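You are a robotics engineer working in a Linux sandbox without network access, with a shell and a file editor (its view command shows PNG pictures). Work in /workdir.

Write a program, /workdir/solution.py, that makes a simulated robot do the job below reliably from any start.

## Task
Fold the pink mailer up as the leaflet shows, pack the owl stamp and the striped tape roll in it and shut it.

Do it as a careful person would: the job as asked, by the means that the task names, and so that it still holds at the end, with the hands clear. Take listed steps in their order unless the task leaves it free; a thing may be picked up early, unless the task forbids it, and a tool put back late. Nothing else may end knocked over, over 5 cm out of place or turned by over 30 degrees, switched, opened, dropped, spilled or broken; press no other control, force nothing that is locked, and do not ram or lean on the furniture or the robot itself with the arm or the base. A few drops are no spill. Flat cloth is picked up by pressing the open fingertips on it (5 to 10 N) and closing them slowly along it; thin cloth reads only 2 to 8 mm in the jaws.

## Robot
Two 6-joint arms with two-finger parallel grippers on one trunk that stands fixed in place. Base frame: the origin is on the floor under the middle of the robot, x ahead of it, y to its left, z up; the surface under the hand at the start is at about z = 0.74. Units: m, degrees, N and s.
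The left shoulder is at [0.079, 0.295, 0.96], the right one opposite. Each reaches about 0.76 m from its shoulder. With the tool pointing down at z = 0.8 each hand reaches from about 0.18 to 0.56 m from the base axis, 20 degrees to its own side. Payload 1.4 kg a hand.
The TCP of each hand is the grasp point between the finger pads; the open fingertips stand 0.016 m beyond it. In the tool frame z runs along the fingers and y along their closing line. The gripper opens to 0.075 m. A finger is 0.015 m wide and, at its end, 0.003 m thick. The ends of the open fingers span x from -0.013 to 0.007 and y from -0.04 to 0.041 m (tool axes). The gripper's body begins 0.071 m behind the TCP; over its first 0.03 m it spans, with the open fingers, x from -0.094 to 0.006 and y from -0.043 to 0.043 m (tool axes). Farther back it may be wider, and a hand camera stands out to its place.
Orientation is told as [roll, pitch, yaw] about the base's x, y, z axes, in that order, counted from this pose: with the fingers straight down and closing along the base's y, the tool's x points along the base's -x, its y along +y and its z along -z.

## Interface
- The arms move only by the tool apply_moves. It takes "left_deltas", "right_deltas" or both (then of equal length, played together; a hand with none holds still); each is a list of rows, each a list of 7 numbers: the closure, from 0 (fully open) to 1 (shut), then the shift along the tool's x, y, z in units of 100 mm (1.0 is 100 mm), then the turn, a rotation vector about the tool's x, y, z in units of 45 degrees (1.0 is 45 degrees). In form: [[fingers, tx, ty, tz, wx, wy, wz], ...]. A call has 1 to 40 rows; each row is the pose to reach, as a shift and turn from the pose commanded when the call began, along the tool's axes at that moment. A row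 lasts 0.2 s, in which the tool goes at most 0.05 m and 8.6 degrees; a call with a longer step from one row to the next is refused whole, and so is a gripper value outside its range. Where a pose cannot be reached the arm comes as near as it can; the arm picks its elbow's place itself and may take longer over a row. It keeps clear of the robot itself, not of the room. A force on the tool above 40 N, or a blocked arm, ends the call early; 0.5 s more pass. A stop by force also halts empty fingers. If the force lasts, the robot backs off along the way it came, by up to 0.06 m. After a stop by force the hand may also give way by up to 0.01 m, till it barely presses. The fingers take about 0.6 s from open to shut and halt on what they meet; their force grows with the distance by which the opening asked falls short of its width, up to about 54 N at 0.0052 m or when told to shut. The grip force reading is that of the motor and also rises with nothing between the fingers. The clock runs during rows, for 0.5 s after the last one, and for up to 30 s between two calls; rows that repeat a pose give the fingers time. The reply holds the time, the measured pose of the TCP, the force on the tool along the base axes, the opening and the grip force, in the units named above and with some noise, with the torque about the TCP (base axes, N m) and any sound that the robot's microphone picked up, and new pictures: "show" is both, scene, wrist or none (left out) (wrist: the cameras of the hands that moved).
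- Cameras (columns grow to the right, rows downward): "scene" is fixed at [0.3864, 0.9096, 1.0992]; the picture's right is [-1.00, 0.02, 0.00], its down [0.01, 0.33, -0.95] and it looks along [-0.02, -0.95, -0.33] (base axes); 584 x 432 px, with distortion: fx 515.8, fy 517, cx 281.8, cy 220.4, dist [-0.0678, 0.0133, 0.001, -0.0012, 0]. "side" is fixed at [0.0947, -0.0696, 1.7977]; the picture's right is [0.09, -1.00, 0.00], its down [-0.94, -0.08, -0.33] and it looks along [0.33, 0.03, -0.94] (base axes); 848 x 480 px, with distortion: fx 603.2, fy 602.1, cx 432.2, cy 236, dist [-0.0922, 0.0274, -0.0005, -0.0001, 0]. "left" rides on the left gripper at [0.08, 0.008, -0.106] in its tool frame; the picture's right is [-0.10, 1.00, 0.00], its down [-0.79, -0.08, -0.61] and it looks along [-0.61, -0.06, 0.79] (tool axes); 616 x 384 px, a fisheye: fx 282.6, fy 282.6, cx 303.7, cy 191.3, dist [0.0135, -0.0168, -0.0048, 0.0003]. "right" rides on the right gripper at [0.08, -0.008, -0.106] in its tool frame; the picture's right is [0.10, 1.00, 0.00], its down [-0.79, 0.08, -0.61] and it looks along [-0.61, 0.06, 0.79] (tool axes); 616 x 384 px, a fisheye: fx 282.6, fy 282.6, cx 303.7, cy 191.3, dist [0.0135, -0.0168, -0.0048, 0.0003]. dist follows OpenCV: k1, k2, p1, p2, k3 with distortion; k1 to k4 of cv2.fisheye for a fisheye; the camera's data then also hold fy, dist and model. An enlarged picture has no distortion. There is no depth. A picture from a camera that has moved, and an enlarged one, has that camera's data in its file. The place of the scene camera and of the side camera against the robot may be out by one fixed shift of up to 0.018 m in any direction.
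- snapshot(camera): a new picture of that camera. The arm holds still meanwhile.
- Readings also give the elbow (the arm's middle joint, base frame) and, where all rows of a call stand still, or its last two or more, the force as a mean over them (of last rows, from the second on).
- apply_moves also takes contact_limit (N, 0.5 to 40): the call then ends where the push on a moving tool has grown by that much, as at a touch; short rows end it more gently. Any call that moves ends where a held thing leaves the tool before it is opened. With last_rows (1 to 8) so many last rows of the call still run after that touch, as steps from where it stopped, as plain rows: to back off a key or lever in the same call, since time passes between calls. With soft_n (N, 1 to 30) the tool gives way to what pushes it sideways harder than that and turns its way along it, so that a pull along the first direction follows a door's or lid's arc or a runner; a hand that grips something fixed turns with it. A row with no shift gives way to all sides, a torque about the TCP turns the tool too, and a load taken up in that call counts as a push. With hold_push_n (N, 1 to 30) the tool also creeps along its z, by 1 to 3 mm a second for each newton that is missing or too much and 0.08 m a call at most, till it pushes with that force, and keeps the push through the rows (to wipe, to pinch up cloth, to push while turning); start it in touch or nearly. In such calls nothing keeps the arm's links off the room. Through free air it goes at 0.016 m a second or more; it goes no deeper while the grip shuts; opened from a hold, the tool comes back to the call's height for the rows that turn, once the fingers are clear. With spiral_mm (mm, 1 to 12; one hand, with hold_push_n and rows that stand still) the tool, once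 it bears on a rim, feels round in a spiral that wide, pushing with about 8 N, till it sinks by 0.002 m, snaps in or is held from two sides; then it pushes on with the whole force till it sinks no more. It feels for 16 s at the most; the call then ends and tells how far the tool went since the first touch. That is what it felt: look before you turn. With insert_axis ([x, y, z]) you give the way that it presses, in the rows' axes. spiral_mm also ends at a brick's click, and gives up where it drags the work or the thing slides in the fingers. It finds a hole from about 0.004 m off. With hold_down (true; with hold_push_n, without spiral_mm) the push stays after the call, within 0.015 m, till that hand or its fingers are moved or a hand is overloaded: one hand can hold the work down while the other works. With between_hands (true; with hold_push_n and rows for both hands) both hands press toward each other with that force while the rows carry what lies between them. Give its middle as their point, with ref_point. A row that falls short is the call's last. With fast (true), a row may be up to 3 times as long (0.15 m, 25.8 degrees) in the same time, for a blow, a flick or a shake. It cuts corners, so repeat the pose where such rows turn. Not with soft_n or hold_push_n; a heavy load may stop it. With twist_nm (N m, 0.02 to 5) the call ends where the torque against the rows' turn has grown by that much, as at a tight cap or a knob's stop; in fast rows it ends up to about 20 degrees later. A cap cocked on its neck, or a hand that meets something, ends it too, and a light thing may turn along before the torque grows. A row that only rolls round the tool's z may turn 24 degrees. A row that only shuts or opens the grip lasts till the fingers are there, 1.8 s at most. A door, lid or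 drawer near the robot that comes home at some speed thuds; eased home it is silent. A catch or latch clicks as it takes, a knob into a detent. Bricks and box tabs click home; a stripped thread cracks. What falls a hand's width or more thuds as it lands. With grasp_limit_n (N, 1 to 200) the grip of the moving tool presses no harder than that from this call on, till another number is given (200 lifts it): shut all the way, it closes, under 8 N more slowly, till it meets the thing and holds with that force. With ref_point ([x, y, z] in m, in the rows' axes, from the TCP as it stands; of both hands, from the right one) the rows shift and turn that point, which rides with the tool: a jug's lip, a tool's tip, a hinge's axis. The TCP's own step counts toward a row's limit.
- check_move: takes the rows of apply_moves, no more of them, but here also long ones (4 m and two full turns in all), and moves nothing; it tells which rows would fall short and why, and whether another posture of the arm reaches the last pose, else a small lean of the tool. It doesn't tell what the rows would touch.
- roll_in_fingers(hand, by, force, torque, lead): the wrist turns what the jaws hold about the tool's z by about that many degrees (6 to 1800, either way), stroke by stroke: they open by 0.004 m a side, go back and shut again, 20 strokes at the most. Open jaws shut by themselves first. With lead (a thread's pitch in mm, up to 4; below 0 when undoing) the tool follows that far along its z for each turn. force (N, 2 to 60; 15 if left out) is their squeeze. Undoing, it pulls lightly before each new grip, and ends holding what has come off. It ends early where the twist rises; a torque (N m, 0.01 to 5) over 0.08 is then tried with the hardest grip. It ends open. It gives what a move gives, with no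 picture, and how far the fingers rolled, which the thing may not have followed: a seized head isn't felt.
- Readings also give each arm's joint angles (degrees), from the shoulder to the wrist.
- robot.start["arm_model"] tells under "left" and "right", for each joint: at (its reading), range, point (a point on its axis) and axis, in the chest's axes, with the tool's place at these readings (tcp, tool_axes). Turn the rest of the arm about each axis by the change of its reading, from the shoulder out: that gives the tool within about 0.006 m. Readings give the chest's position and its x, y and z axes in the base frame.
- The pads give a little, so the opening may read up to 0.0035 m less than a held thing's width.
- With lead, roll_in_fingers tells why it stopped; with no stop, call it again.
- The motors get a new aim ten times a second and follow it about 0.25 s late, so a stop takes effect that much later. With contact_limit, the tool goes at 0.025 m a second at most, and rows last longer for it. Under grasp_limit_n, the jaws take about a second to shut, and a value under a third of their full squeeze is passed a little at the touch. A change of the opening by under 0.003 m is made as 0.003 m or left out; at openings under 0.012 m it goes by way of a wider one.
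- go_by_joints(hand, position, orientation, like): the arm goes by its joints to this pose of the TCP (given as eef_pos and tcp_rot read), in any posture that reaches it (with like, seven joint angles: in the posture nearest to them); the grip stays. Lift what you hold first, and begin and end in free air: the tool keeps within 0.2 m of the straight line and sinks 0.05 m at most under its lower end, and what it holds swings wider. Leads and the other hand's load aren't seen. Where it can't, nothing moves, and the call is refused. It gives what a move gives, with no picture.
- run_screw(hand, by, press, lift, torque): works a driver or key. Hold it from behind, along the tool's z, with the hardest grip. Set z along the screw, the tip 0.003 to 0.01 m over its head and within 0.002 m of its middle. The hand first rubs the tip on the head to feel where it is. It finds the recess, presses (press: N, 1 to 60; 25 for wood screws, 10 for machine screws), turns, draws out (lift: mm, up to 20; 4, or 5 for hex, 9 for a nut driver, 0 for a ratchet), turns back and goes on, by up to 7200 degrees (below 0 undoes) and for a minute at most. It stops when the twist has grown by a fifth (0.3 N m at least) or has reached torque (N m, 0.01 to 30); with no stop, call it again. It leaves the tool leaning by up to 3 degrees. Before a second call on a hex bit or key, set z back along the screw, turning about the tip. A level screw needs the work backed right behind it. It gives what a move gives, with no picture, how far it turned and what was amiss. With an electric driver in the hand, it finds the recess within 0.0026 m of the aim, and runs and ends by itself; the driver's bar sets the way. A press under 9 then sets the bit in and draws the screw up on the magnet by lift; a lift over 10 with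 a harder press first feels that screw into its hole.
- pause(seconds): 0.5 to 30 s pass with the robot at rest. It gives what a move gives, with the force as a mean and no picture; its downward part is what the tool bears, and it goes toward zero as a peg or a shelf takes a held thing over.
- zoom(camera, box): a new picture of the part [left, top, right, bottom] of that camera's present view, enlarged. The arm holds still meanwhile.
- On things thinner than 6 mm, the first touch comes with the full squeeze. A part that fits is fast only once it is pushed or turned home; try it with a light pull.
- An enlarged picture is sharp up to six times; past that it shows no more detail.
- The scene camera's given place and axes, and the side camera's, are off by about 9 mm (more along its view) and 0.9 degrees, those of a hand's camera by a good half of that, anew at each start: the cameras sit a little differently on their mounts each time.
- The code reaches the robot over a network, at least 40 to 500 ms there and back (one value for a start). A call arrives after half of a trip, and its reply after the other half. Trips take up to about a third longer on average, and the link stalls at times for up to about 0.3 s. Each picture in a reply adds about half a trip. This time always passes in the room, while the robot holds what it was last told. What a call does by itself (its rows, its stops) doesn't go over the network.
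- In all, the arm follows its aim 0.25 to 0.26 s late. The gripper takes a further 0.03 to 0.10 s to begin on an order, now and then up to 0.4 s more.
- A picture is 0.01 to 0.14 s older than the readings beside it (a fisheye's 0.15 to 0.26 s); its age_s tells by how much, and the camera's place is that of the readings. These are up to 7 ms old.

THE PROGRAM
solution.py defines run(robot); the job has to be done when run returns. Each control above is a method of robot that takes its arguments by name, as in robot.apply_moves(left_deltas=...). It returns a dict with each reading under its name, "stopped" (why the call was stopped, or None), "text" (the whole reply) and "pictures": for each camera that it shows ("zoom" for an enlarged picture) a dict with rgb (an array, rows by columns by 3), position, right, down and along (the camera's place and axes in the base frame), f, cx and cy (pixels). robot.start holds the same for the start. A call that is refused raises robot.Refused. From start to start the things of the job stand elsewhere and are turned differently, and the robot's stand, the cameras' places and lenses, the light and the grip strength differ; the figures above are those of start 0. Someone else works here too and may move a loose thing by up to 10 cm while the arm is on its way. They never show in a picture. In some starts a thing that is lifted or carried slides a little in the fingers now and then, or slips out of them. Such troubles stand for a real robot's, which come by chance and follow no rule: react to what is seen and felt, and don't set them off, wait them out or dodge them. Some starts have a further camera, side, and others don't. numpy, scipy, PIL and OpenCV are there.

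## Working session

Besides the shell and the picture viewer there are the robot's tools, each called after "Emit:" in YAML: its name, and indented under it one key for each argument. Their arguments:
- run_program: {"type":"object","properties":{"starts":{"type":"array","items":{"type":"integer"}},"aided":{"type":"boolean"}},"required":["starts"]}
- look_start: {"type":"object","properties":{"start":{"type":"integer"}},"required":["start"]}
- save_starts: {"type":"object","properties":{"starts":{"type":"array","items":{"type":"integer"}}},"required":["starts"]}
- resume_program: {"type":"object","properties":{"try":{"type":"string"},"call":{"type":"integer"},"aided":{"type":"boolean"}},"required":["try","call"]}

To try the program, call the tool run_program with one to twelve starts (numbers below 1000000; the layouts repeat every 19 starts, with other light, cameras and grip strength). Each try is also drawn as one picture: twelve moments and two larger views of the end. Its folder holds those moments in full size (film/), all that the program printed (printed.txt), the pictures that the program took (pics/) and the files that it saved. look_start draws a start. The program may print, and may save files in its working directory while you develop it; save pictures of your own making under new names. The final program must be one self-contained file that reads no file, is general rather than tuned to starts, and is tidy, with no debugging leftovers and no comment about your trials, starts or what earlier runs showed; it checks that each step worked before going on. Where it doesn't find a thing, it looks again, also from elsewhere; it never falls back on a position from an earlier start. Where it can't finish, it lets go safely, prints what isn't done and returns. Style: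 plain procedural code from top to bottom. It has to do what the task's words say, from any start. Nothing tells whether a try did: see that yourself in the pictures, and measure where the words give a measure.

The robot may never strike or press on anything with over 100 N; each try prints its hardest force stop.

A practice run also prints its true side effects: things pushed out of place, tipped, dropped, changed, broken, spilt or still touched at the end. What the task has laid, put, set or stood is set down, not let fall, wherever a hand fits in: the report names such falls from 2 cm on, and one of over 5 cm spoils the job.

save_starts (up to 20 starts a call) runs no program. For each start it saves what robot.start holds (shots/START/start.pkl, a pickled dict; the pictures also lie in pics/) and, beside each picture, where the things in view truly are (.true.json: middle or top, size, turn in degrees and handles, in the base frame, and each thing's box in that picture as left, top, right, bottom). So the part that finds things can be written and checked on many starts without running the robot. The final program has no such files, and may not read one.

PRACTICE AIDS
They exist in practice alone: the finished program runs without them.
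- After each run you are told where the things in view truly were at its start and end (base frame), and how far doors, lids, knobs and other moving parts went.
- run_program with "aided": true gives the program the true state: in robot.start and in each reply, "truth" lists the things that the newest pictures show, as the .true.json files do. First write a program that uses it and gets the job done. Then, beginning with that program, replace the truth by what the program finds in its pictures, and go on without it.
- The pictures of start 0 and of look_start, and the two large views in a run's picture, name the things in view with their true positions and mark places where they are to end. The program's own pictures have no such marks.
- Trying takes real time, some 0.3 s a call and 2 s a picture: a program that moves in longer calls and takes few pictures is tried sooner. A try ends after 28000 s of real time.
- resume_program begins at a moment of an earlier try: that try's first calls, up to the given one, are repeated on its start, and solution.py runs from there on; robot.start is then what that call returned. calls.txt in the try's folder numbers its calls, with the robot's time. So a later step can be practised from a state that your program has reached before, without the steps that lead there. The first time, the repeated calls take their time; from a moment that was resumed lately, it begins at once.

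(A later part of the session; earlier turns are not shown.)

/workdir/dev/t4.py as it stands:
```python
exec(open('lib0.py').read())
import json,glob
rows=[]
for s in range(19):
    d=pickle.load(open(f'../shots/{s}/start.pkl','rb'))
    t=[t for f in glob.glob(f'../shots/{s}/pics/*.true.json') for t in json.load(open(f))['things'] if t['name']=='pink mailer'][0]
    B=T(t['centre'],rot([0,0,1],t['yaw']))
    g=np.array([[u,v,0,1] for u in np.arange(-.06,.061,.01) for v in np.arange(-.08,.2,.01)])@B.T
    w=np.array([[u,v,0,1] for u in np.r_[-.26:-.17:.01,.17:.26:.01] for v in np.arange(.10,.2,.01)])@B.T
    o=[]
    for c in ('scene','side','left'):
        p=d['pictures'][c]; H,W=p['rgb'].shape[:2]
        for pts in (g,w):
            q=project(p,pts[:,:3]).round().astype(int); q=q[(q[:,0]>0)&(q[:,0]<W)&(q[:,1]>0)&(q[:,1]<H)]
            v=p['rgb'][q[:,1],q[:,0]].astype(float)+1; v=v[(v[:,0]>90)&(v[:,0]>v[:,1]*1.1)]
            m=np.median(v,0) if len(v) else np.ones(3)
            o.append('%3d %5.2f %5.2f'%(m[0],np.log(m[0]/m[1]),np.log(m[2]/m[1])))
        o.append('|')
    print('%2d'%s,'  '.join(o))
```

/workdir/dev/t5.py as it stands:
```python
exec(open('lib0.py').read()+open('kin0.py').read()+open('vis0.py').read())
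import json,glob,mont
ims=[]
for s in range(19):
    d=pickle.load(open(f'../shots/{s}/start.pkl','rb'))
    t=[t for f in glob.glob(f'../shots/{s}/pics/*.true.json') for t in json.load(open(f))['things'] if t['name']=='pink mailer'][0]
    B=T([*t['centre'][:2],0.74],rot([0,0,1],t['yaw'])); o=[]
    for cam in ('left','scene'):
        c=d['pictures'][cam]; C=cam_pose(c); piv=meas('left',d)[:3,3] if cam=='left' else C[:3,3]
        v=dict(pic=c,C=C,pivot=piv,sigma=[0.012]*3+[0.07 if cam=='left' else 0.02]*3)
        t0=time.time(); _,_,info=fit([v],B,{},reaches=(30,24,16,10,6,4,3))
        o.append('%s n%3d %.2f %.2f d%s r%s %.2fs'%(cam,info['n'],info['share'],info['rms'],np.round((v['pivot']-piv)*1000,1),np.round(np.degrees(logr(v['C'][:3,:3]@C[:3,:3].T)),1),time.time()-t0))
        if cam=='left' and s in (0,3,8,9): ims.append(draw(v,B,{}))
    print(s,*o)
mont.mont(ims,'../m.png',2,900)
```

```bash
cd /workdir/dev/n; cat world.py; cat ops.py
```

```text
# ---------------------------------------------------------------- keeping track

SLOTS = {name: slice(6 * i, 6 * i + 6) for i, name in enumerate(('box', 'left', 'right', 'scene', 'side'))}
FIRST_HINGE = 30
STATES = FIRST_HINGE + len(HINGES)


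def set_up(robot):
    """The filter holds the mailer's place and folds, the arms' joint offsets and the fixed cameras' errors."""
    S.robot, S.last = robot, robot.start
    read_arms(robot.start)
    S.command = {h: reading(h) for h in HANDS}
    S.grip = {h: float(np.clip(1 - robot.start[h + '_opening'] / (2 * HALF_OPEN), 0, 1)) for h in HANDS}
    S.fixed = {k: pic for k, pic in robot.start['pictures'].items() if k not in HANDS}
    S.angles, S.offset = dict.fromkeys(HINGES, 0.), {k: np.zeros(6) for k in list(SLOTS)[1:]}
    S.busy = dict.fromkeys(HANDS, False)
    S.seen_at, S.trim = {h: joints(h) for h in HANDS}, {h: np.zeros(6) for h in HANDS}
    S.mount = {h: find_mount(h, robot.start)[0] for h in HANDS}
    arm, camera = np.radians([0.8, 0.8, 0.8, 2.5, 2.5, 3.5]), np.repeat([0.012, np.radians(0.8)], 3)
    S.spread = np.diag(np.r_[0.02, 0.02, 0.002, 1e-4, 1e-4, 0.05, arm, arm, camera, camera, np.full(len(HINGES), 0.002)] ** 2)


def loosen(shift, turn):
    """The mailer may have slid by about this much."""
    S.spread[[0, 1, 5], [0, 1, 5]] += np.array([shift, shift, np.radians(turn)]) ** 2


def expect(name, angle, spread):
    i = FIRST_HINGE + HINGES.index(name)
    S.spread[i, :] = S.spread[:, i] = 0
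    S.spread[i, i], S.angles[name] = np.radians(spread) ** 2, float(angle)


def place_camera(view):
    if view.name in HANDS:
        camera = true_pose(view.name, view.reply) @ S.mount[view.name]
    else:
        camera, fixed = given_pose(view.pic), S.offset[view.name]
        camera = nudged(camera, fixed)
    view.camera = nudged(camera, view.error)


def view_of(name, pic, reply):
    arms = [balls(h, joints(h, reply) + S.offset[h], 1 - reply[h + '_opening'] / (2 * HALF_OPEN))[0] for h in HANDS]
    view = SimpleNamespace(name=name, pic=pic, reply=reply, features=features(pic), error=np.zeros(6), arms=np.concatenate(arms))
    place_camera(view)
    return view


def picture(name, middle=(0, 0.02, 0.03), radius=0.2):
    """A new view; that of a fixed camera is enlarged round a point in the mailer's frame."""
    if name in HANDS:
        return view_of(name, note(S.robot.snapshot(camera=name))['pictures'][name], S.last)
    pic, point = S.fixed[name], apply(S.box, middle)
    size = np.array(pic['rgb'].shape[1::-1])
    half = np.minimum(pic['f'] * radius / np.linalg.norm(point - pic['position']) * size / size[1], size / 2)
    centre = np.clip(project(pic, nudged(given_pose(pic), S.offset[name]), point)[0], half, size - half)
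    return view_of(name, note(S.robot.zoom(camera=name, box=[int(x) for x in (*centre - half, *centre + half)]))['pictures']['zoom'], S.last)


def edge_rows(view, reach, columns, own):
    """The misfits of the mailer's edges in a view, and how they change with what the filter holds."""
    e = visible_edges(view, S.box, S.angles)
    if not len(e.points):
        return None
    scale = np.clip(np.median(np.linalg.norm(e.slopes, axis=(1, 2))) / 1800, 0.6, 2)
    offset, weight = match_edges(view, e, max(3, int(reach * scale)), reach > 10)
    g, P = np.einsum('ni,nij->nj', e.normal, e.slopes), e.points
    J = np.zeros((len(P), columns))
    J[:, SLOTS['box']] = np.c_[g, np.cross(P - S.box[:3, 3], g)]
    J[:, own] = J[:, SLOTS[view.name]] = -np.c_[g, np.cross(P - view.camera[:3, 3], g)]
    if view.name in HANDS:
        _, axes, points = fk(view.name, joints(view.name, view.reply) + S.offset[view.name])
        J[:, SLOTS[view.name]] = np.array([-np.cross(P - p, g) @ a for a, p in zip(axes[0], points[0])]).T
    for k, name in enumerate(HINGES):
        M, p = e.frames[name], PANELS[name]
        J[:, FIRST_HINGE + k] = MOVES_WITH[e.panel, k] * (np.cross(P - apply(M, p.hinge), g) @ M[:3, :3] @ p.axis)
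    noise = np.hypot(0.6, np.linalg.norm(g, axis=1) * np.where(e.crease, 0.0012, 0.0005))
    return J, offset, weight, noise, np.maximum(noise * 1.5, reach * scale / 5), e.panel


def observe(views, reaches=(14, 9, 6, 4, 3)):
    """One filter update from some views; gives the share of the expected edges that were found."""
    for view in views:
        if view.name in HANDS:
            h, q = view.name, joints(view.name, view.reply)
            moved, S.seen_at[h] = min(np.linalg.norm(q - S.seen_at[h]), 90), q
            S.spread[SLOTS[h], SLOTS[h]] += np.diag(np.radians(np.array([0.3, 0.5, 0.5, 1, 1, 1]) * (0.03 + moved / 150)) ** 2)
    n, own = STATES + 6 * len(views), [slice(STATES + 6 * j, STATES + 6 * j + 6) for j in range(len(views))]
    prior = np.diag(np.r_[np.zeros(STATES), np.tile(np.repeat([0.0003, 0.001], 3), len(views)) ** -2])
    prior[:STATES, :STATES] = np.linalg.inv(S.spread)
    x = np.zeros(n)
    for reach in reaches:
        rows = [r for r in (edge_rows(view, reach, n, slot) for view, slot in zip(views, own)) if r]
        if not rows:
            return 0.
        (J, offset, weight, noise, tolerance, panel), dx = map(np.concatenate, zip(*rows)), np.zeros(n)
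        for i in range(6):
            w = weight / (1 + ((offset - J @ dx) / (tolerance * max(1, 3 - i))) ** 2) ** 2 / noise ** 2 / 6
            information = J.T @ (J * w[:, None]) + prior
            dx = np.linalg.solve(information, J.T @ (w * offset) - prior @ x)
        x += dx
        S.box = nudged(S.box, dx)
        for name in S.offset:
            S.offset[name] = S.offset[name] + (np.degrees if name in HANDS else np.asarray)(dx[SLOTS[name]])
        for name, change in zip(HINGES, np.degrees(dx[FIRST_HINGE:])):
            S.angles[name] += change
        for view, slot in zip(views, own):
            view.error = view.error + dx[slot]
            place_camera(view)
    spread = np.linalg.inv(information)[:STATES, :STATES]
    S.spread = (spread + spread.T) / 2
    return np.mean((weight > 0) & (np.abs(offset - J @ dx) < 2 * noise))


def agreement(view, angles, name):
    """How much of a flap's outline shows in a view if the folds stand at these angles."""
    e = visible_edges(view, S.box, angles, MOVES_WITH[:, HINGES.index(name)])
    if not len(e.points):
        return 0.
    offset, weight = match_edges(view, e, 4)
    return np.sum(weight * np.exp(-0.5 * (offset / 2.5) ** 2))


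def scan(views, name, low, high):
    """Finds a fold's angle within a range."""
    angles = np.arange(low, high + 0.1, 2.)
    scores = [sum(agreement(view, {**S.angles, name: a}, name) for view in views) for a in angles]
    expect(name, angles[np.argmax(scores)], 3)


# ---------------------------------------------------------------- handling the card

CARD = 2 * HALF
CREASE_STIFFNESS = 2.9
LEANS = range(-30, 41, 10)


def park(h):
    travel(h, np.array([-32, -5, 85, 80, 90, -85.]), 0.)


def look(*cameras, **where):
    return observe([picture(name, **where) for name in cameras if name in HANDS or name in S.fixed])


def approach(o):
    """Brings a hand to the first waypoint of an option, and has it look from there."""
    if arm_room(o.balls, balls_now(OTHER[o.hand])[:1]) < 0.02 and not S.busy[OTHER[o.hand]]:
        park(OTHER[o.hand])
    travel(o.hand, o.ways[0])
    look(o.hand)


def crease(name):
    """A flap's hinge, the way it points when unfolded, the way it rises and its axis, in the mailer's frame."""
    p = PANELS[name]
    M = panel_frames(np.eye(4), S.angles)[p.parent]
    return apply(M, p.hinge), M[:3, :3] @ p.out, M[:3, 2], M[:3, :3] @ p.axis


def kept(angle):
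    """The fold that a crease keeps after it was bent this far."""
    return 0.575 * max(angle - 9, 0)


def flip(name, spots, turn=45, squeeze=11, press=18, behind=0.008, slow=False):
    """One finger presses behind a flat flap's crease, the other grips its edge, and the hand tips the flap up."""
    hinge, out, _, axis = crease(name)
    span = PANELS[name].length + behind
    grip, things, options = 1 - min(1, (span + 0.005) / (2 * HALF_OPEN)), obstacles(), []
    for h, spot, sign, lean in product(HANDS, spots, (1, -1), LEANS):
        R = rot(axis, -np.degrees(CARD / span) - 0.5) @ frame(rot(out, lean) @ -UP, sign * axis)
        finger = -np.sign(R[:, 1] @ out)
        tip = np.array([corner(R, -UP)[0], finger * HALF_OPEN * (1 - grip), 0.016])
        place = hinge + spot - behind * out + HALF * UP
        ways = [way(place + z * UP, R, grip, tip) for z in (0.05, 0.005, -0.003)]
        ways.append(way(place + 0.25 * span * out - 0.002 * UP, R, grip, tip - 0.25 * span * finger * V, -press * UP))
        tip = tip * [1, 0, 1] + finger * (span / 2 + 0.001) * V
        ways += [way(place - 0.001 * out, rot(axis, a) @ R, grip, tip, -press * UP) for a in np.linspace(3, turn, 8)]
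        ways.append(shifted(ways[-1], 0.04 * (UP - ways[-1].pose[:3, 2])))
        options.append(option(h, ways, things, abs(lean) * 1e-4))
    o = best(options)
    h, ways = o.hand, o.ways
    print('flip',name,h,round(S.room,3),aims(h,ways)[0][2].round(),ways[0].pose[:3,2].round(2),ways[0].pose[:3,0].round(2),np.round(apply(ways[1].pose,ways[1].point)*1000,1))
    approach(o)
    settle(h, ways[1]); line('over',h,ways[1].point)
    follow(0.003, rest=1, **{h: ways[2]}); line('touch',h,ways[1].point,h,ways[1].point*[1,-1,1])
    follow(0.005, rest=1, **{h: ways[3]}); line('press',h,ways[1].point,h,ways[1].point*[1,-1,1])
    for w in ways[3:-1]:
        w.grip = grip + 0.25
    follow(rest=1, limit=squeeze, **{h: ways[3]}); line('grip %s'%S.last[h+'_grasp_force'],h,ways[4].point,h,ways[4].point*[1,-1,1])
    for w in ways[4:-1] if slow else [ways[4:-1]]:
        follow(0.01, 3, **{h: w}); line('turn %s'%S.last[h+'_grasp_force'],h,ways[4].point)
    R, wide = ways[-2].pose[:3, :3], min(S.last[h + '_opening'] / 2 + 0.004, HALF_OPEN)
    tip = ways[-2].point * [1, 0, 1] + np.sign(ways[-2].point[1]) * wide * V
    free = way(in_box(h, tip - np.sign(tip[1]) * 0.004 * V), R, 1 - wide / HALF_OPEN, tip)
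    follow(rest=1, limit=200, **{h: pushing(free, -6 * UP)}); line('open',h,tip)
    follow(**{h: [shifted(free, z * UP) for z in (0.015, 0.06)]}); line('off',h,tip)


def holders(spots, things, force=14):
    """Ways for a hand to hold the blank down with its two open fingertips."""
    options = []
    for h, (spot, across, grip), sign, lean in product(HANDS, spots, (1, -1), LEANS):
        R = frame(rot(across, lean) @ -UP, sign * np.cross(across, UP))
        tip = corner(R, -UP) * [1, 0, 1]
        ways = [way(spot + z * UP, R, grip, tip) for z in (0.08, 0.012, CARD)]
        options.append(option(h, ways + [pushing(ways[-1], -force * UP)], things, abs(lean) * 1e-4))
    return options


def hold(o):
    approach(o)
    settle(o.hand, o.ways[1], 0.002)
    follow(0.005, rest=1, **{o.hand: o.ways[2:]}); line('hold',o.hand,o.ways[1].point)
    S.busy[o.hand] = True


def let_go(o):
    follow(0.01, **{o.hand: o.ways[-2::-1]})
    S.busy[o.hand] = False


def sweeps(name, spots, end, things):
    """Ways for the shut fingers to get under a raised flap and push it over."""
    hinge, out, up, axis = crease(name)
    p, begin = PANELS[name], S.angles[name]
    stiffness = CREASE_STIFFNESS * np.ptp((p.outline @ p.axis[:2])[np.abs(p.outline @ p.out[:2] - p.hinge @ p.out) < 1e-4])
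    options = []
    for tilt, lean, roll in product((25, 35, 45), range(-30, 31, 15), range(-90, 91, 30)):
        z = -up - np.tan(np.radians(tilt)) * out + np.tan(np.radians(lean)) * axis
        R = frame(z, -out) @ rot(UP, roll)
        lead = R.T @ rot(axis, 90 - tilt) @ up
        tip = corner(np.eye(3), lead)
        shank = np.array([0.0065 if tip[0] > 0.004 else tip[0] * 1.2, tip[1] * 2.2, 0]) - tip
        rise = R @ shank
        steep = np.degrees(np.arctan2(rise @ up, rise @ out))
        if steep > 70:
            continue
        floor = 0.002 + (R @ (tip - corner(R, -up))) @ up
        for h, spot in product(HANDS, spots):
            ways = []
            for a in np.linspace(begin, end, 2 + int((end - begin) / 6)):
                along, normal = rot(axis, a) @ out, rot(axis, a) @ up
                deep = min(0.012 + 0.006 * ramp(a, 30, 55), max(0.003, (p.length * along @ up - floor) / (unit(rise) @ up)))
                point, radius = (tip + unit(shank) * deep, p.length) if a < steep else (corner(R, normal), p.length - deep)
                force = stiffness * np.radians(a - max(begin, kept(a))) / radius * normal
                ways.append(way(hinge + spot + radius * along - HALF * normal, R, 1., point, force))
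            ways = [shifted(ways[0], 0.02 * out + 0.05 * up), shifted(ways[0], 0.015 * out + 0.002 * up), *ways]
            options.append(option(h, ways, things, steep * 2e-4 + abs(lean) * 1e-4))
    return options


def sweep(name, spots, end, holds):
    things = obstacles([name])
    o, helper = best(sweeps(name, spots, end, things), holders(holds, obstacles()))
    h, ways = o.hand, o.ways
    print('sweep',name,h,S.room,aims(h,ways)[0][[2,-1]].round(),ways[0].pose[:3,2].round(2),ways[0].pose[:3,0].round(2))
    hold(helper)
    approach(o)
    settle(h, ways[1], 0.0015); line('ready',h,ways[1].point)
    for i in range(2, len(ways), 2):
        part = ways[i:i + 2]
        follow(0.005, **{h: part})
        miss = retrim(h, part[-1], 0.7, 8); line('sweep %s miss %.1f'%(np.round(apply(part[-1].pose,part[-1].point)*1000,1),miss*1000),h,part[-1].point,helper.hand,helper.ways[1].point)
    look(h, 'scene')
    return o, helper


def unsweep(o, helper):
    h, ways = o.hand, o.ways
    S.trim[h] *= 0
    follow(0.01, **{h: shifted(ways[-1], -0.09 * ways[-1].pose[:3, 2])}); line('back',h,TIP)
    let_go(helper)
```

```bash
cd /workdir/dev/n; cat dbg.py; cat e1.py; cat mk.sh; cat fake.py; cat t3.py; cat lg.py; cat t.py
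```

```text
# ---------------------------------------------------------------- DEBUG
import pickle, time, base64, zlib
np.set_printoptions(formatter={'all':lambda x:'%g'%x},linewidth=200)
class D: log=[]; truth={}; k=0; cheat=True; calls=0; pics=True
_note=note
def note(r):
    _note(r); D.calls+=1
    for t in r.get('truth') or []: D.truth[t['name']]=t
    D.log.append(dict(r={k:v for k,v in r.items()},state=state()))
    msg=[x for x in r['text'].split('\n') if not re.match(r'(time_s|stops so far|left_|right_|chest|(left|right) joints allow|zoom|picture|a new|the picture)',x)]
    if any(msg) and 'left_eef_pos' in r and not r.get('pictures'): print('   MSG',D.calls,[m[:170] for m in msg])
    return r
def state(): return pickle.dumps({k:v for k,v in vars(S).items() if k not in ('robot','last','fixed','arm')})
def dump(): pickle.dump(D.log,open('log.pkl','wb'))
def tang(): return {k:D.truth['pink mailer '+k]['now'] for k in HINGES if 'pink mailer '+k in D.truth}
def tbox():
    t=D.truth['pink mailer']; return T([*t['centre'][:2],TABLE],rot(UP,t['yaw']))
def short(k): return ''.join(w[0] for w in k.split())
def push(h):
    q=joints(h); M,ax,pt=fk(h,q); dq=np.radians(ik(h,S.command[h])[0]-ik(h,reading(h))[0])
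    J=np.cross(ax[0],apply(M[0],TIP)-pt[0]); w=1/np.array([.5,.5,.5,.1,.1,.1])
    return S.box[:3,:3].T@np.linalg.lstsq(J*w[:,None],STIFFNESS*dq*w,rcond=None)[0]
def line(tag,*hp):
    s='%d %s t%.0f'%(D.calls,tag,S.last['time_s'])
    for h,p in zip(hp[::2],hp[1::2]): s+=' %s%s F%s o%.1f'%(h[0],np.round(in_box(h,p)*1000,1),np.round(push(h),1),S.last[h+'_opening']*1000)
    if 'pink mailer' in D.truth:
        t=D.truth['pink mailer']; s+=' box %.0f,%.0f,%g,%g'%(t['centre'][0]*1000,t['centre'][1]*1000,t['yaw'],t['tilt'])
    print(s,*['%s=%g'%(short(k),a) for k,a in tang().items() if abs(a)>0.9])
def draw(v,k=2):
    im=cv2.resize(v.pic['rgb'][:,:,::-1],None,fx=k,fy=k,interpolation=cv2.INTER_CUBIC); e=visible_edges(v,S.box,S.angles)
    if len(e.at):
        off,w=match_edges(v,e,3)
        for q,o,ww in zip(e.at,off,w): cv2.circle(im,tuple(((q+0.5)*k-0.5).round().astype(int)),1,(0,255,0) if ww>0 and abs(o)<1.5 else (255,0,0),-1)
    return im
def cheat():
    for k,a in tang().items():
        if abs(a-S.angles[k])>1: expect(k,a,1)
    e=np.linalg.inv(getattr(S,'tb',tbox()))@tbox(); S.tb=tbox()
    if apart(e,np.eye(4))[0]>0.006 or apart(e,np.eye(4))[1]>3: print('   box moved',np.round(e[:2,3]*1000,1),round(apart(e,np.eye(4))[1],1)); S.box=S.box@e; loosen(.003,1)
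_observe=observe
def observe(views,*a,**kw):
    if D.cheat and D.truth: cheat()
    s=_observe(views,*a,**kw)
    if D.pics:
        for v in views: cv2.imwrite('v%03d_%s.jpg'%(D.calls,v.name),draw(v,2 if v.name in HANDS else 1))
    ta=tang(); bad=['%s:%.0f/%g'%(short(k),S.angles[k],ta[k]) for k in ta if abs(S.angles[k]-ta[k])>2.5]
    line('see %s %.2f %s'%(','.join(v.name for v in views),s,' '.join(bad)))
    return s
def begin(robot):
    set_up(robot); S.box=np.eye(4); note(robot.start); D.calls=0
    if 'SAVED' in globals():
        vars(S).update(pickle.loads(zlib.decompress(base64.b64decode(SAVED)))); S.fixed=S.fixed_meta; D.calls=SAVED_CALL; D.log=[None]*(SAVED_CALL+1); return
    S.fixed_meta={k:{**p,'rgb':np.zeros((*p['rgb'].shape[:2],0),np.uint8)} for k,p in S.fixed.items()}
    S.box=tbox(); S.room_points=np.array([[2.,0,0]])
    vs=[view_of(k,p,robot.start) for k,p in robot.start['pictures'].items()]
    observe([v for v in vs if v.name not in HANDS],(20,14,9,6,4,3))
    observe([v for v in vs if v.name in HANDS],(30,24,14,9,6,4,3))
def why(o,things):
    h=o.hand; q,told=aims(h,o.ways); g=[w.grip for w in o.ways]; B=balls(h,q,g); Bt=balls(h,told,g)
    return np.round([joint_room(h,q),joint_room(h,told),0.004*(17-np.abs(told+S.offset[h]-q).max()),beam_room(B),beam_room(Bt),thing_room(B,things,~IS_TIP)+0.01],3)


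def job():
    for h in HANDS: park(h)
    look('left','right','scene')
    flip('front wall',[k*0.045*U for k in (-1,1)])
    look('scene')
    if tang()['front wall']<8: return
    W=[k*0.035*U for k in (-1,1)]
    unsweep(*sweep('front wall',W,95,[(u*U-0.025*V,U,0.) for u in (-.04,0,.04)]))
    look('scene')
    o,hp=sweep('front wall',W,160,[(u*U+v*V,U,0.) for u in (-.04,0,.04) for v in (.035,)])
    unsweep(o,hp); look('scene','side')
    note(S.robot.pause(seconds=20)); line('wait')


def run(robot):
    begin(robot)
    try: job()
    except Trouble as e: print('TROUBLE',e)
    finally: dump()
#!/bin/bash
cd /workdir/dev/n; cat core.py model.py vis.py world.py ops.py dbg.py "$@" > /workdir/solution.py; python3 -m py_compile /workdir/solution.py
# dry run of solution.py against a perfect kinematic robot: checks planning only
import sys,pickle,json,glob,time
import numpy as np
src=open('/workdir/solution.py').read(); G={}; exec(src,G); S=G['S']; D=G['D']
from scipy.spatial.transform import Rotation as Rot
class Refused(Exception): pass
class Fake:
    Refused=Refused
    def __init__(s,n):
        s.start=pickle.load(open('/workdir/shots/%d/start.pkl'%n,'rb')); tr={}
        for f in glob.glob('/workdir/shots/%d/pics/*.true.json'%n):
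            for t in json.load(open(f))['things']: tr[t['name']]=t
        s.start['truth']=list(tr.values()); s.r={k:v for k,v in s.start.items() if k not in('pictures','truth')}; s.r['text']=''; s.r['stopped']=None
        s.rows=0; s.calls=0
    def apply_moves(s,**k):
        s.r=dict(s.r); n=0
        for h in G['HANDS']:
            if h+'_deltas' in k:
                R=np.array(k[h+'_deltas']); n=len(R); assert n<=40 and R[:,0].min()>=0 and R[:,0].max()<=1,R[:,0]
                M=[np.eye(4)]+[G['T'](r[1:4]/10,G['rotv'](np.radians(r[4:]*45))) for r in R]
                for a,b in zip(M,M[1:]):
                    d=G['apart'](a,b); assert d[0]<=0.05 and d[1]<=8.6,d
                P=S.command[h]@M[-1]; q=G['ik'](h,P)[0]
                s.r[h+'_eef_pos']=P[:3,3]; s.r[h+'_tcp_rot']=Rot.from_matrix(P[:3,:3]*[-1,1,-1]).as_euler('xyz',degrees=True)
                s.r[h+'_joint angles']=np.insert(q,2,0); s.r[h+'_opening']=0.075*(1-R[-1,0])
        s.r['time_s']+=0.2*n+0.6; return s.r
    def pause(s,seconds): return s.r
def setup(n):
    r=Fake(n); D.truth={}; D.pics=False; G['observe']=lambda *a,**k:1.; G['picture']=lambda *a,**k:None; G['dump']=lambda:None
    G['line']=lambda *a:None; G['retrim']=lambda *a:0.; G['scan']=lambda *a:None
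    return r
exec(open('fake.py').read())
r=setup(int(sys.argv[1])); f0=G['flip']; s0=G['sweep']
def flip(name,*a,**k): t=time.time(); f0(name,*a,**k); S.angles[name]=18; print('  cpu',time.time()-t,S.last['time_s'])
def sweep(name,sp,end,*a,**k): t=time.time(); x=s0(name,sp,end,*a,**k); S.angles[name]=G['kept'](end); print('  cpu',time.time()-t,S.last['time_s']); return x
G['tang']=lambda:S.angles
G.update(flip=flip,sweep=sweep); G['run'](r)
for h in G['HANDS']: print(G['fk'](h,[-32, -5, 85, 80, 90, -85.])[0].round(2))
import pickle,sys,glob
d=sorted(glob.glob('/workdir/runs/'+sys.argv[1]+'*'))[-1]; L=pickle.load(open(d+'/log.pkl','rb'))
for i in range(int(sys.argv[2]),min(len(L),int(sys.argv[3])+1)):
    r=L[i]['r']; print(i,*[r.get(k) for k in sys.argv[4:]])
import pickle,json,sys,time
for f in ('core','model','vis','world','dbg'): exec(open('/workdir/dev/n/%s.py'%f).read())
class R: pass
def load(n):
    r=R(); r.start=pickle.load(open('/workdir/shots/%d/start.pkl'%n,'rb')); tr={}
    import glob
    for f in glob.glob('/workdir/shots/%d/pics/*.true.json'%n):
        j=json.load(open(f))
        for t in (j if isinstance(j,list) else j['things']): tr[t['name']]=t
    r.start['truth']=list(tr.values()); D.truth={}; D.pics=False; return r
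if __name__=='__main__':
    for n in (0,4,6,10):
        t=time.time(); begin(load(n)); print(time.time()-t,{k:v.round(3) for k,v in S.offset.items()})
```

```bash
cd /workdir; ls runs | tail -5; ls runs/019*; ls runs/019*/pics | head; cat runs/019*/calls.txt | head -20; ls shots shots/6 shots/6/pics; cat dev/pr.sh; cat dev/mont.py
```

```text
015_start6
016_start6
017_start8
018_start6
019_start6
calls.txt
film
film.png
log.pkl
pics
printed.txt
solution.py
v000_left.jpg
v000_right.jpg
v000_scene.jpg
v000_side.jpg
v005_left.jpg
v005_right.jpg
v005_scene.jpg
v007_right.jpg
v016_scene.jpg
v018_right.jpg
v023_left.jpg
v034_left.jpg
v034_scene.jpg
v037_scene.jpg
v040_left.jpg
000_left.json
000_left.png
000_right.json
000_right.png
000_scene.json
000_scene.png
000_side.json
000_side.png
004_left.json
004_left.png
1 3.2 s apply_moves
2 6.6 s apply_moves
3 7.0 s snapshot
4 7.4 s snapshot
5 7.8 s zoom
6 14.2 s apply_moves
7 14.4 s snapshot
8 16.2 s apply_moves
9 17.4 s apply_moves
10 18.9 s apply_moves
11 24.5 s apply_moves
12 30.5 s apply_moves
13 34.4 s apply_moves
14 36.0 s apply_moves
15 38.0 s apply_moves
16 38.2 s zoom
17 45.2 s apply_moves
18 45.4 s snapshot
19 47.4 s apply_moves
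20 48.6 s apply_moves
shots:
0
1
10
11
12
13
14
15
16
17
18
2
3
4
5
6
7
8
9

shots/6:
pics
start.pkl

shots/6/pics:
000_left.json
000_left.png
000_left.true.json
000_right.json
000_right.png
000_right.true.json
000_scene.json
000_scene.png
000_scene.true.json
000_side.json
000_side.png
000_side.true.json
#!/bin/bash
d=$(ls -d /workdir/runs/* | tail -1); echo $d; cat $d/printed.txt | cut -c1-${1:-230}
import cv2,numpy as np,sys,glob
def mont(files,out,cols=3,w=640):
    ims=[]
    for f in files:
        im=cv2.imread(f) if isinstance(f,str) else f
        im=cv2.resize(im,(w,int(w*im.shape[0]/im.shape[1])),interpolation=cv2.INTER_AREA if im.shape[1]>w else cv2.INTER_CUBIC).copy()
        if isinstance(f,str): cv2.putText(im,f.split('/')[-1][:-4],(4,16),0,0.5,(0,255,255),1)
        ims.append(im)
    rows=[]
    for i in range(0,len(ims),cols):
        r=ims[i:i+cols]; H=max(x.shape[0] for x in r)
        r=[np.pad(x,((0,H-x.shape[0]),(0,0),(0,0))) for x in r]
        r+=[np.zeros_like(r[0])]*(cols-len(r)); rows.append(np.hstack(r))
    cv2.imwrite(out,np.vstack(rows))
if __name__=='__main__':
    fs=[]
    for a in sys.argv[3:]: fs+=sorted(glob.glob(a))
    mont(fs,'/workdir/m.png',int(sys.argv[1]),int(sys.argv[2]))
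```

View /workdir/start0/pics/000_side.png

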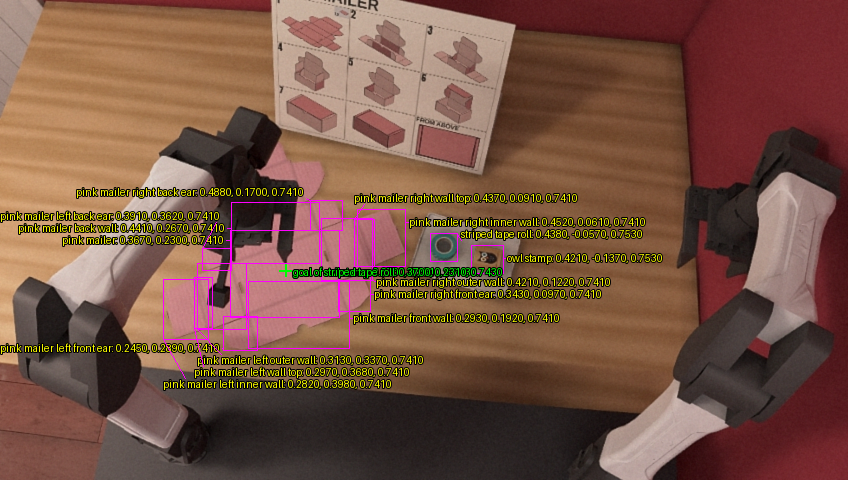

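View /workdir/start0/pics/000_scene.png

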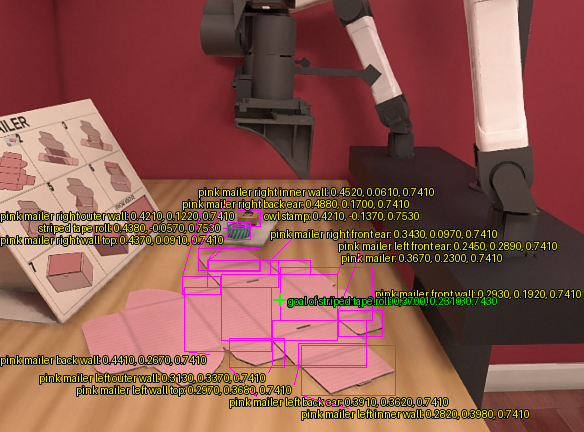

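```bash
cd /workdir/dev/n; cat t7.py; python3 t7.py; cat t5.py; cat t4.py; cat /workdir/shots/6/pics/000_side.true.json | head -60
```

```text
import pickle
exec(open('core.py').read())
np.set_printoptions(precision=1,suppress=True,linewidth=200)
st=pickle.load(open('/workdir/shots/6/start.pkl','rb')); read_arms(st); S.last=st
B=pickle.load(open('../clearB.pkl','rb')); print(len(B))
names=['f%d'%i for i in range(10)]*2+['body']*9+['motor','st1','st2','cam','J5a','J5b','J4a','J4b']+['fore%d'%i for i in range(6)]
rows=[]
for b in B:
    A_,B_=balls('left',ik('left',b[1]),b[0])[0],balls('right',ik('right',b[2]),b[0])[0]
    d=np.linalg.norm(A_[:,None]-B_,axis=-1)-BALL_RADII[:,None]-BALL_RADII; i,j=np.unravel_index(d.argmin(),d.shape); rows.append((d.min()*1000,names[i],names[j],b[0]))
for r in sorted(rows)[::-1][:25]: print('%.0f %s %s %s'%r,end=' | ')
print()
for r in sorted(rows)[:25]: print('%.0f %s %s %s'%r,end=' | ')
print()
for n in sorted(set(names)):
    e=[r[0] for r in rows if n in r[1:3]]
    if e: print(n,len(e),np.percentile(e,[0,25,50,75,100]))
L=pickle.load(open('/workdir/runs/019_start6/log.pkl','rb')); r=L[44]['r']; s=pickle.loads(L[44]['state']); read_arms(L[0]['r'])
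A_,B_=balls('left',ik('left',s['command']['left']),0)[0],balls('right',joints('right',r),1)[0]
d=np.linalg.norm(A_[:,None]-B_,axis=-1)-BALL_RADII[:,None]-BALL_RADII
for k in np.argsort(d.ravel())[:4]: i,j=np.unravel_index(k,d.shape); print(d[i,j]*1000,names[i],names[j])
print(s['offset'])
A_=balls('left',joints('left',r),0)[0]
d=np.linalg.norm(A_[:,None]-B_,axis=-1)-BALL_RADII[:,None]-BALL_RADII
for k in np.argsort(d.ravel())[:4]: i,j=np.unravel_index(k,d.shape); print(d[i,j]*1000,names[i],names[j])
print(joints('left',r),ik('left',s['command']['left']),joints('right',r),joints('right',L[43]['r']))
170
11 J5b fore1 1 | 6 cam J5a 0 | 6 cam J4a 0 | 5 cam J5a 0 | 5 f8 J5a 0 | 5 f8 f2 0 | 4 f7 J5a 0 | 4 cam J5a 0 | 3 cam J5a 1 | 1 cam J5a 1 | 1 J5b J5a 1 | 0 J4a J5a 1 | 0 cam J4b 1 | 0 cam J5a 1 | -0 f7 J5b 0 | -0 J5b body 1 | -0 J4a J5a 1 | -1 J5b body 1 | -1 fore1 J5a 1 | -1 J5a f7 0 | -1 f7 J5a 0 | -1 f7 J5a 0 | -2 J5b J5a 1 | -2 cam J5a 0 | -2 f8 J5a 0 | 
-35 motor cam 1 | -35 cam motor 1 | -33 cam motor 1 | -26 cam motor 1 | -24 J5a J5a 0 | -24 cam cam 1 | -23 cam body 0 | -22 cam motor 0 | -22 J4a J5a 1 | -21 J5a J5a 1 | -20 body body 1 | -20 cam J5a 0 | -20 J5a J5a 0 | -20 J5b J5a 0 | -20 J5a J5a 0 | -20 cam J5a 0 | -19 cam body 1 | -19 cam J5b 0 | -19 J4a J5a 0 | -19 J5a J5a 0 | -19 body J5a 1 | -19 J5b J5a 0 | -19 f9 body 1 | -19 J5a J5a 1 | -19 cam f6 0 | 
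J4a 14 [-21.7 -15.1 -13.2  -5.1   5.8]
J4b 4 [-6.6 -4.5 -3.8 -2.7  0.4]
J5a 107 [-24.1 -14.7 -10.1  -4.7   6.3]
J5b 37 [-20.2 -15.5  -8.1  -3.8  10.6]
body 45 [-22.9 -16.7 -12.6  -9.2  -0.1]
cam 49 [-35.  -18.3 -11.2  -6.1   6.3]
f2 1 [4.5 4.5 4.5 4.5 4.5]
f4 5 [-15.  -12.9 -11.  -10.6  -9.4]
f5 3 [-10.1 -10.  -10.   -9.8  -9.6]
f6 5 [-18.5 -16.7 -14.4 -13.3 -12. ]
f7 16 [-17.5 -13.5  -9.2  -1.3   4.2]
f8 11 [-18.3 -15.   -8.5  -3.3   5.3]
f9 2 [-18.9 -17.  -15.2 -13.3 -11.4]
fore1 2 [-1.1  1.8  4.7  7.6 10.6]
motor 11 [-35.  -29.9 -18.1 -12.7  -8.8]
st2 1 [-12.3 -12.3 -12.3 -12.3 -12.3]
34.723508778135766 fore4 J5a
34.78712400246388 fore3 J5a
40.640064690563044 fore2 J5a
54.765467939188184 fore5 J5a
{'left': array([ 0.5, -0.2,  0.4, -3.8, -0.1, -0.7]), 'right': array([-1.7,  0.1,  0.6, -1.7,  0.1,  4.9]), 'scene': array([ 0., -0., -0.,  0.,  0., -0.]), 'side': array([ 0., -0., -0., -0.,  0., -0.])}
33.492212721485195 fore2 J5a
37.79784850497106 fore3 J5a
46.29863480403587 fore4 J5a
47.065715473514 fore1 J5a
[20.6 64.2 57.4 62.4 90.2  5.5] [[20.5 68.6 60.  58.  90.5  5.3]] [ 50.6  28.6  95.   28.  113.1 -47.7] [-31.9  -4.9  85.1  79.8  90.3 -84.7]
exec(open('t.py').read().split("if __name__")[0])
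sys.path.append('..'); from mont import mont
ims=[]
for n in (4,10):
    r=load(n); vars(S).pop('tb',0); begin(r)
    for k in ('scene','side'):
        v=view_of(k,r.start['pictures'][k],r.start); im=np.clip(cv2.resize(v.pic['rgb'][:,:,::-1],None,fx=2,fy=2).astype(float)*1.6,0,255).astype(np.uint8)
        for c,rad in zip(v.arms,np.tile(BALL_RADII,2)):
            q=(project(v.pic,v.camera,c)[0]+.5)*2; cv2.circle(im,tuple(q.round().astype(int)),int(2*v.pic['f']*rad/np.linalg.norm(c-v.camera[:3,3])),(0,255,0),1)
        ims.append(im)
mont(ims,'/workdir/m.png',2,800)
exec(open('fake.py').read())
r=setup(4); G['begin'](r); globals().update(G)
for h in HANDS: S.offset[h]*=0
name='front wall'
def tr(*a):
    try: o=best(*a); return '%s%3.0f'%((o[0] if isinstance(o,tuple) else o).hand[0],S.room*1000)
    except Trouble: return ' -- '
for x,y,yaw in eval(sys.argv[1]):
    S.box=T([x,y,TABLE],rot(UP,yaw)); S.angles[name]=18; th=obstacles([name])
    A=sweeps(name,[k*U for k in (-.04,.04)],95,th); B=holders([(u*U-0.025*V,U,0.) for u in (-.04,0,.04)],obstacles())
    S.angles[name]=50
    C=sweeps(name,[k*U for k in (-.04,.04)],160,th); E=holders([(u*U+v*V,U,0.) for u in (-.04,.04) for v in (.04,.09)],obstacles())
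    print(x,y,yaw,tr(A),tr(A,B),tr(C),tr(C,E),flush=True)
{"time_s": 0.0, "things": [{"name": "pink mailer", "centre": [0.419, 0.116, 0.741], "size": [0.176, 0.103, 0.003], "yaw": -105.0, "tilt": 0, "foot_top_z": [0.74, 0.743], "box": [428, 216, 516, 276]}, {"name": "owl stamp", "centre": [0.41, -0.171, 0.753], "size": [0.042, 0.05, 0.019], "yaw": 165.0, "tilt": 0, "foot_top_z": [0.744, 0.763], "box": [323, 240, 351, 263]}, {"name": "pink mailer inside", "top": [0.423, 0.115, 0.743], "size": [0.132, 0.076], "yaw": -105.0}, {"name": "striped tape roll", "centre": [0.383, -0.249, 0.753], "size": [0.048, 0.048, 0.018], "yaw": -20.0, "tilt": 0, "foot_top_z": [0.744, 0.762], "box": [288, 230, 312, 254]}, {"name": "order tray", "centre": [0.397, -0.209, 0.744], "size": [0.12, 0.18, 0.008], "yaw": 160.0, "tilt": 0, "foot_top_z": [0.74, 0.748], "box": [272, 221, 368, 285]}, {"name": "pink mailer right inner wall", "centre": [0.371, -0.067, 0.741], "handles": [[0.365, -0.09, 0.741]], "moves": "turns", "axis": [-0.97, 0.25, 0.0], "pivot": [0.379, -0.037, 0.741], "now": -0.0, "shut_open": [90.0, 0.0], "box": [367, 209, 404, 255]}, {"name": "pink mailer right wall top", "centre": [0.38, -0.034, 0.741], "moves": "turns", "axis": [-0.97, 0.25, 0.0], "pivot": [0.381, -0.031, 0.741], "now": -0.0, "shut_open": [90.0, 0.0], "box": [395, 212, 406, 255]}, {"name": "pink mailer front wall", "centre": [0.339, 0.137, 0.741], "moves": "turns", "axis": [0.25, 0.97, 0.0], "pivot": [0.369, 0.129, 0.741], "now": 0.0, "shut_open": [90.0, 0.0], "box": [437, 189, 519, 228]}, {"name": "pink mailer right outer wall", "centre": [0.388, 0.0, 0.741], "moves": "turns", "axis": [-0.97, 0.25, 0.0], "pivot": [0.397, 0.03, 0.741], "now": -0.0, "shut_open": [90.0, 0.0], "box": [398, 210, 436, 262]}, {"name": "pink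 mailer right front ear", "centre": [0.313, 0.032, 0.741], "handles": [[0.312, 0.015, 0.741]], "moves": "turns", "axis": [-0.97, 0.25, 0.0], "pivot": [0.316, 0.055, 0.741], "now": -0.0, "shut_open": [90.0, 0.0], "box": [416, 189, 441, 215]}, {"name": "pink mailer left front ear", "centre": [0.367, 0.24, 0.741], "handles": [[0.375, 0.256, 0.741]], "moves": "turns", "axis": [0.97, -0.25, 0.0], "pivot": [0.36, 0.219, 0.741], "now": -0.0, "shut_open": [90.0, 0.0], "box": [515, 202, 539, 231]}, {"name": "pink mailer right back ear", "centre": [0.471, -0.009, 0.741], "handles": [[0.463, -0.024, 0.741]], "moves": "turns", "axis": [-0.97, 0.25, 0.0], "pivot": [0.478, 0.012, 0.741], "now": 0.0, "shut_open": [90.0, 0.0], "box": [403, 260, 429, 290]}, {"name": "pink mailer left outer wall", "centre": [0.449, 0.232, 0.741], "moves": "turns", "axis": [0.97, -0.25, 0.0], "pivot": [0.441, 0.201, 0.741], "now": -0.0, "shut_open": [90.0, 0.0], "box": [510, 228, 546, 281]}, {"name": "pink mailer right lid wing", "centre": [0.552, -0.023, 0.741], "handles": [[0.556, -0.047, 0.741]], "moves": "turns", "axis": [-0.97, 0.25, 0.0], "pivot": [0.557, 0.0, 0.741], "now": 0.0, "shut_open": [90.0, 0.0], "box": [396, 293, 428, 336]}, {"name": "pink mailer left wall top", "centre": [0.458, 0.266, 0.741], "moves": "turns", "axis": [0.97, -0.25, 0.0], "pivot": [0.457, 0.262, 0.741], "now": -0.0, "shut_open": [90.0, 0.0], "box": [541, 234, 548, 279]}, {"name": "pink mailer back wall", "centre": [0.499, 0.095, 0.741], "moves": "turns", "axis": [-0.25, -0.97, 0.0], "pivot": [0.469, 0.103, 0.741], "now": -0.0, "shut_open": [90.0, 0.0], "box": [423, 262, 509, 305]}]}
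```

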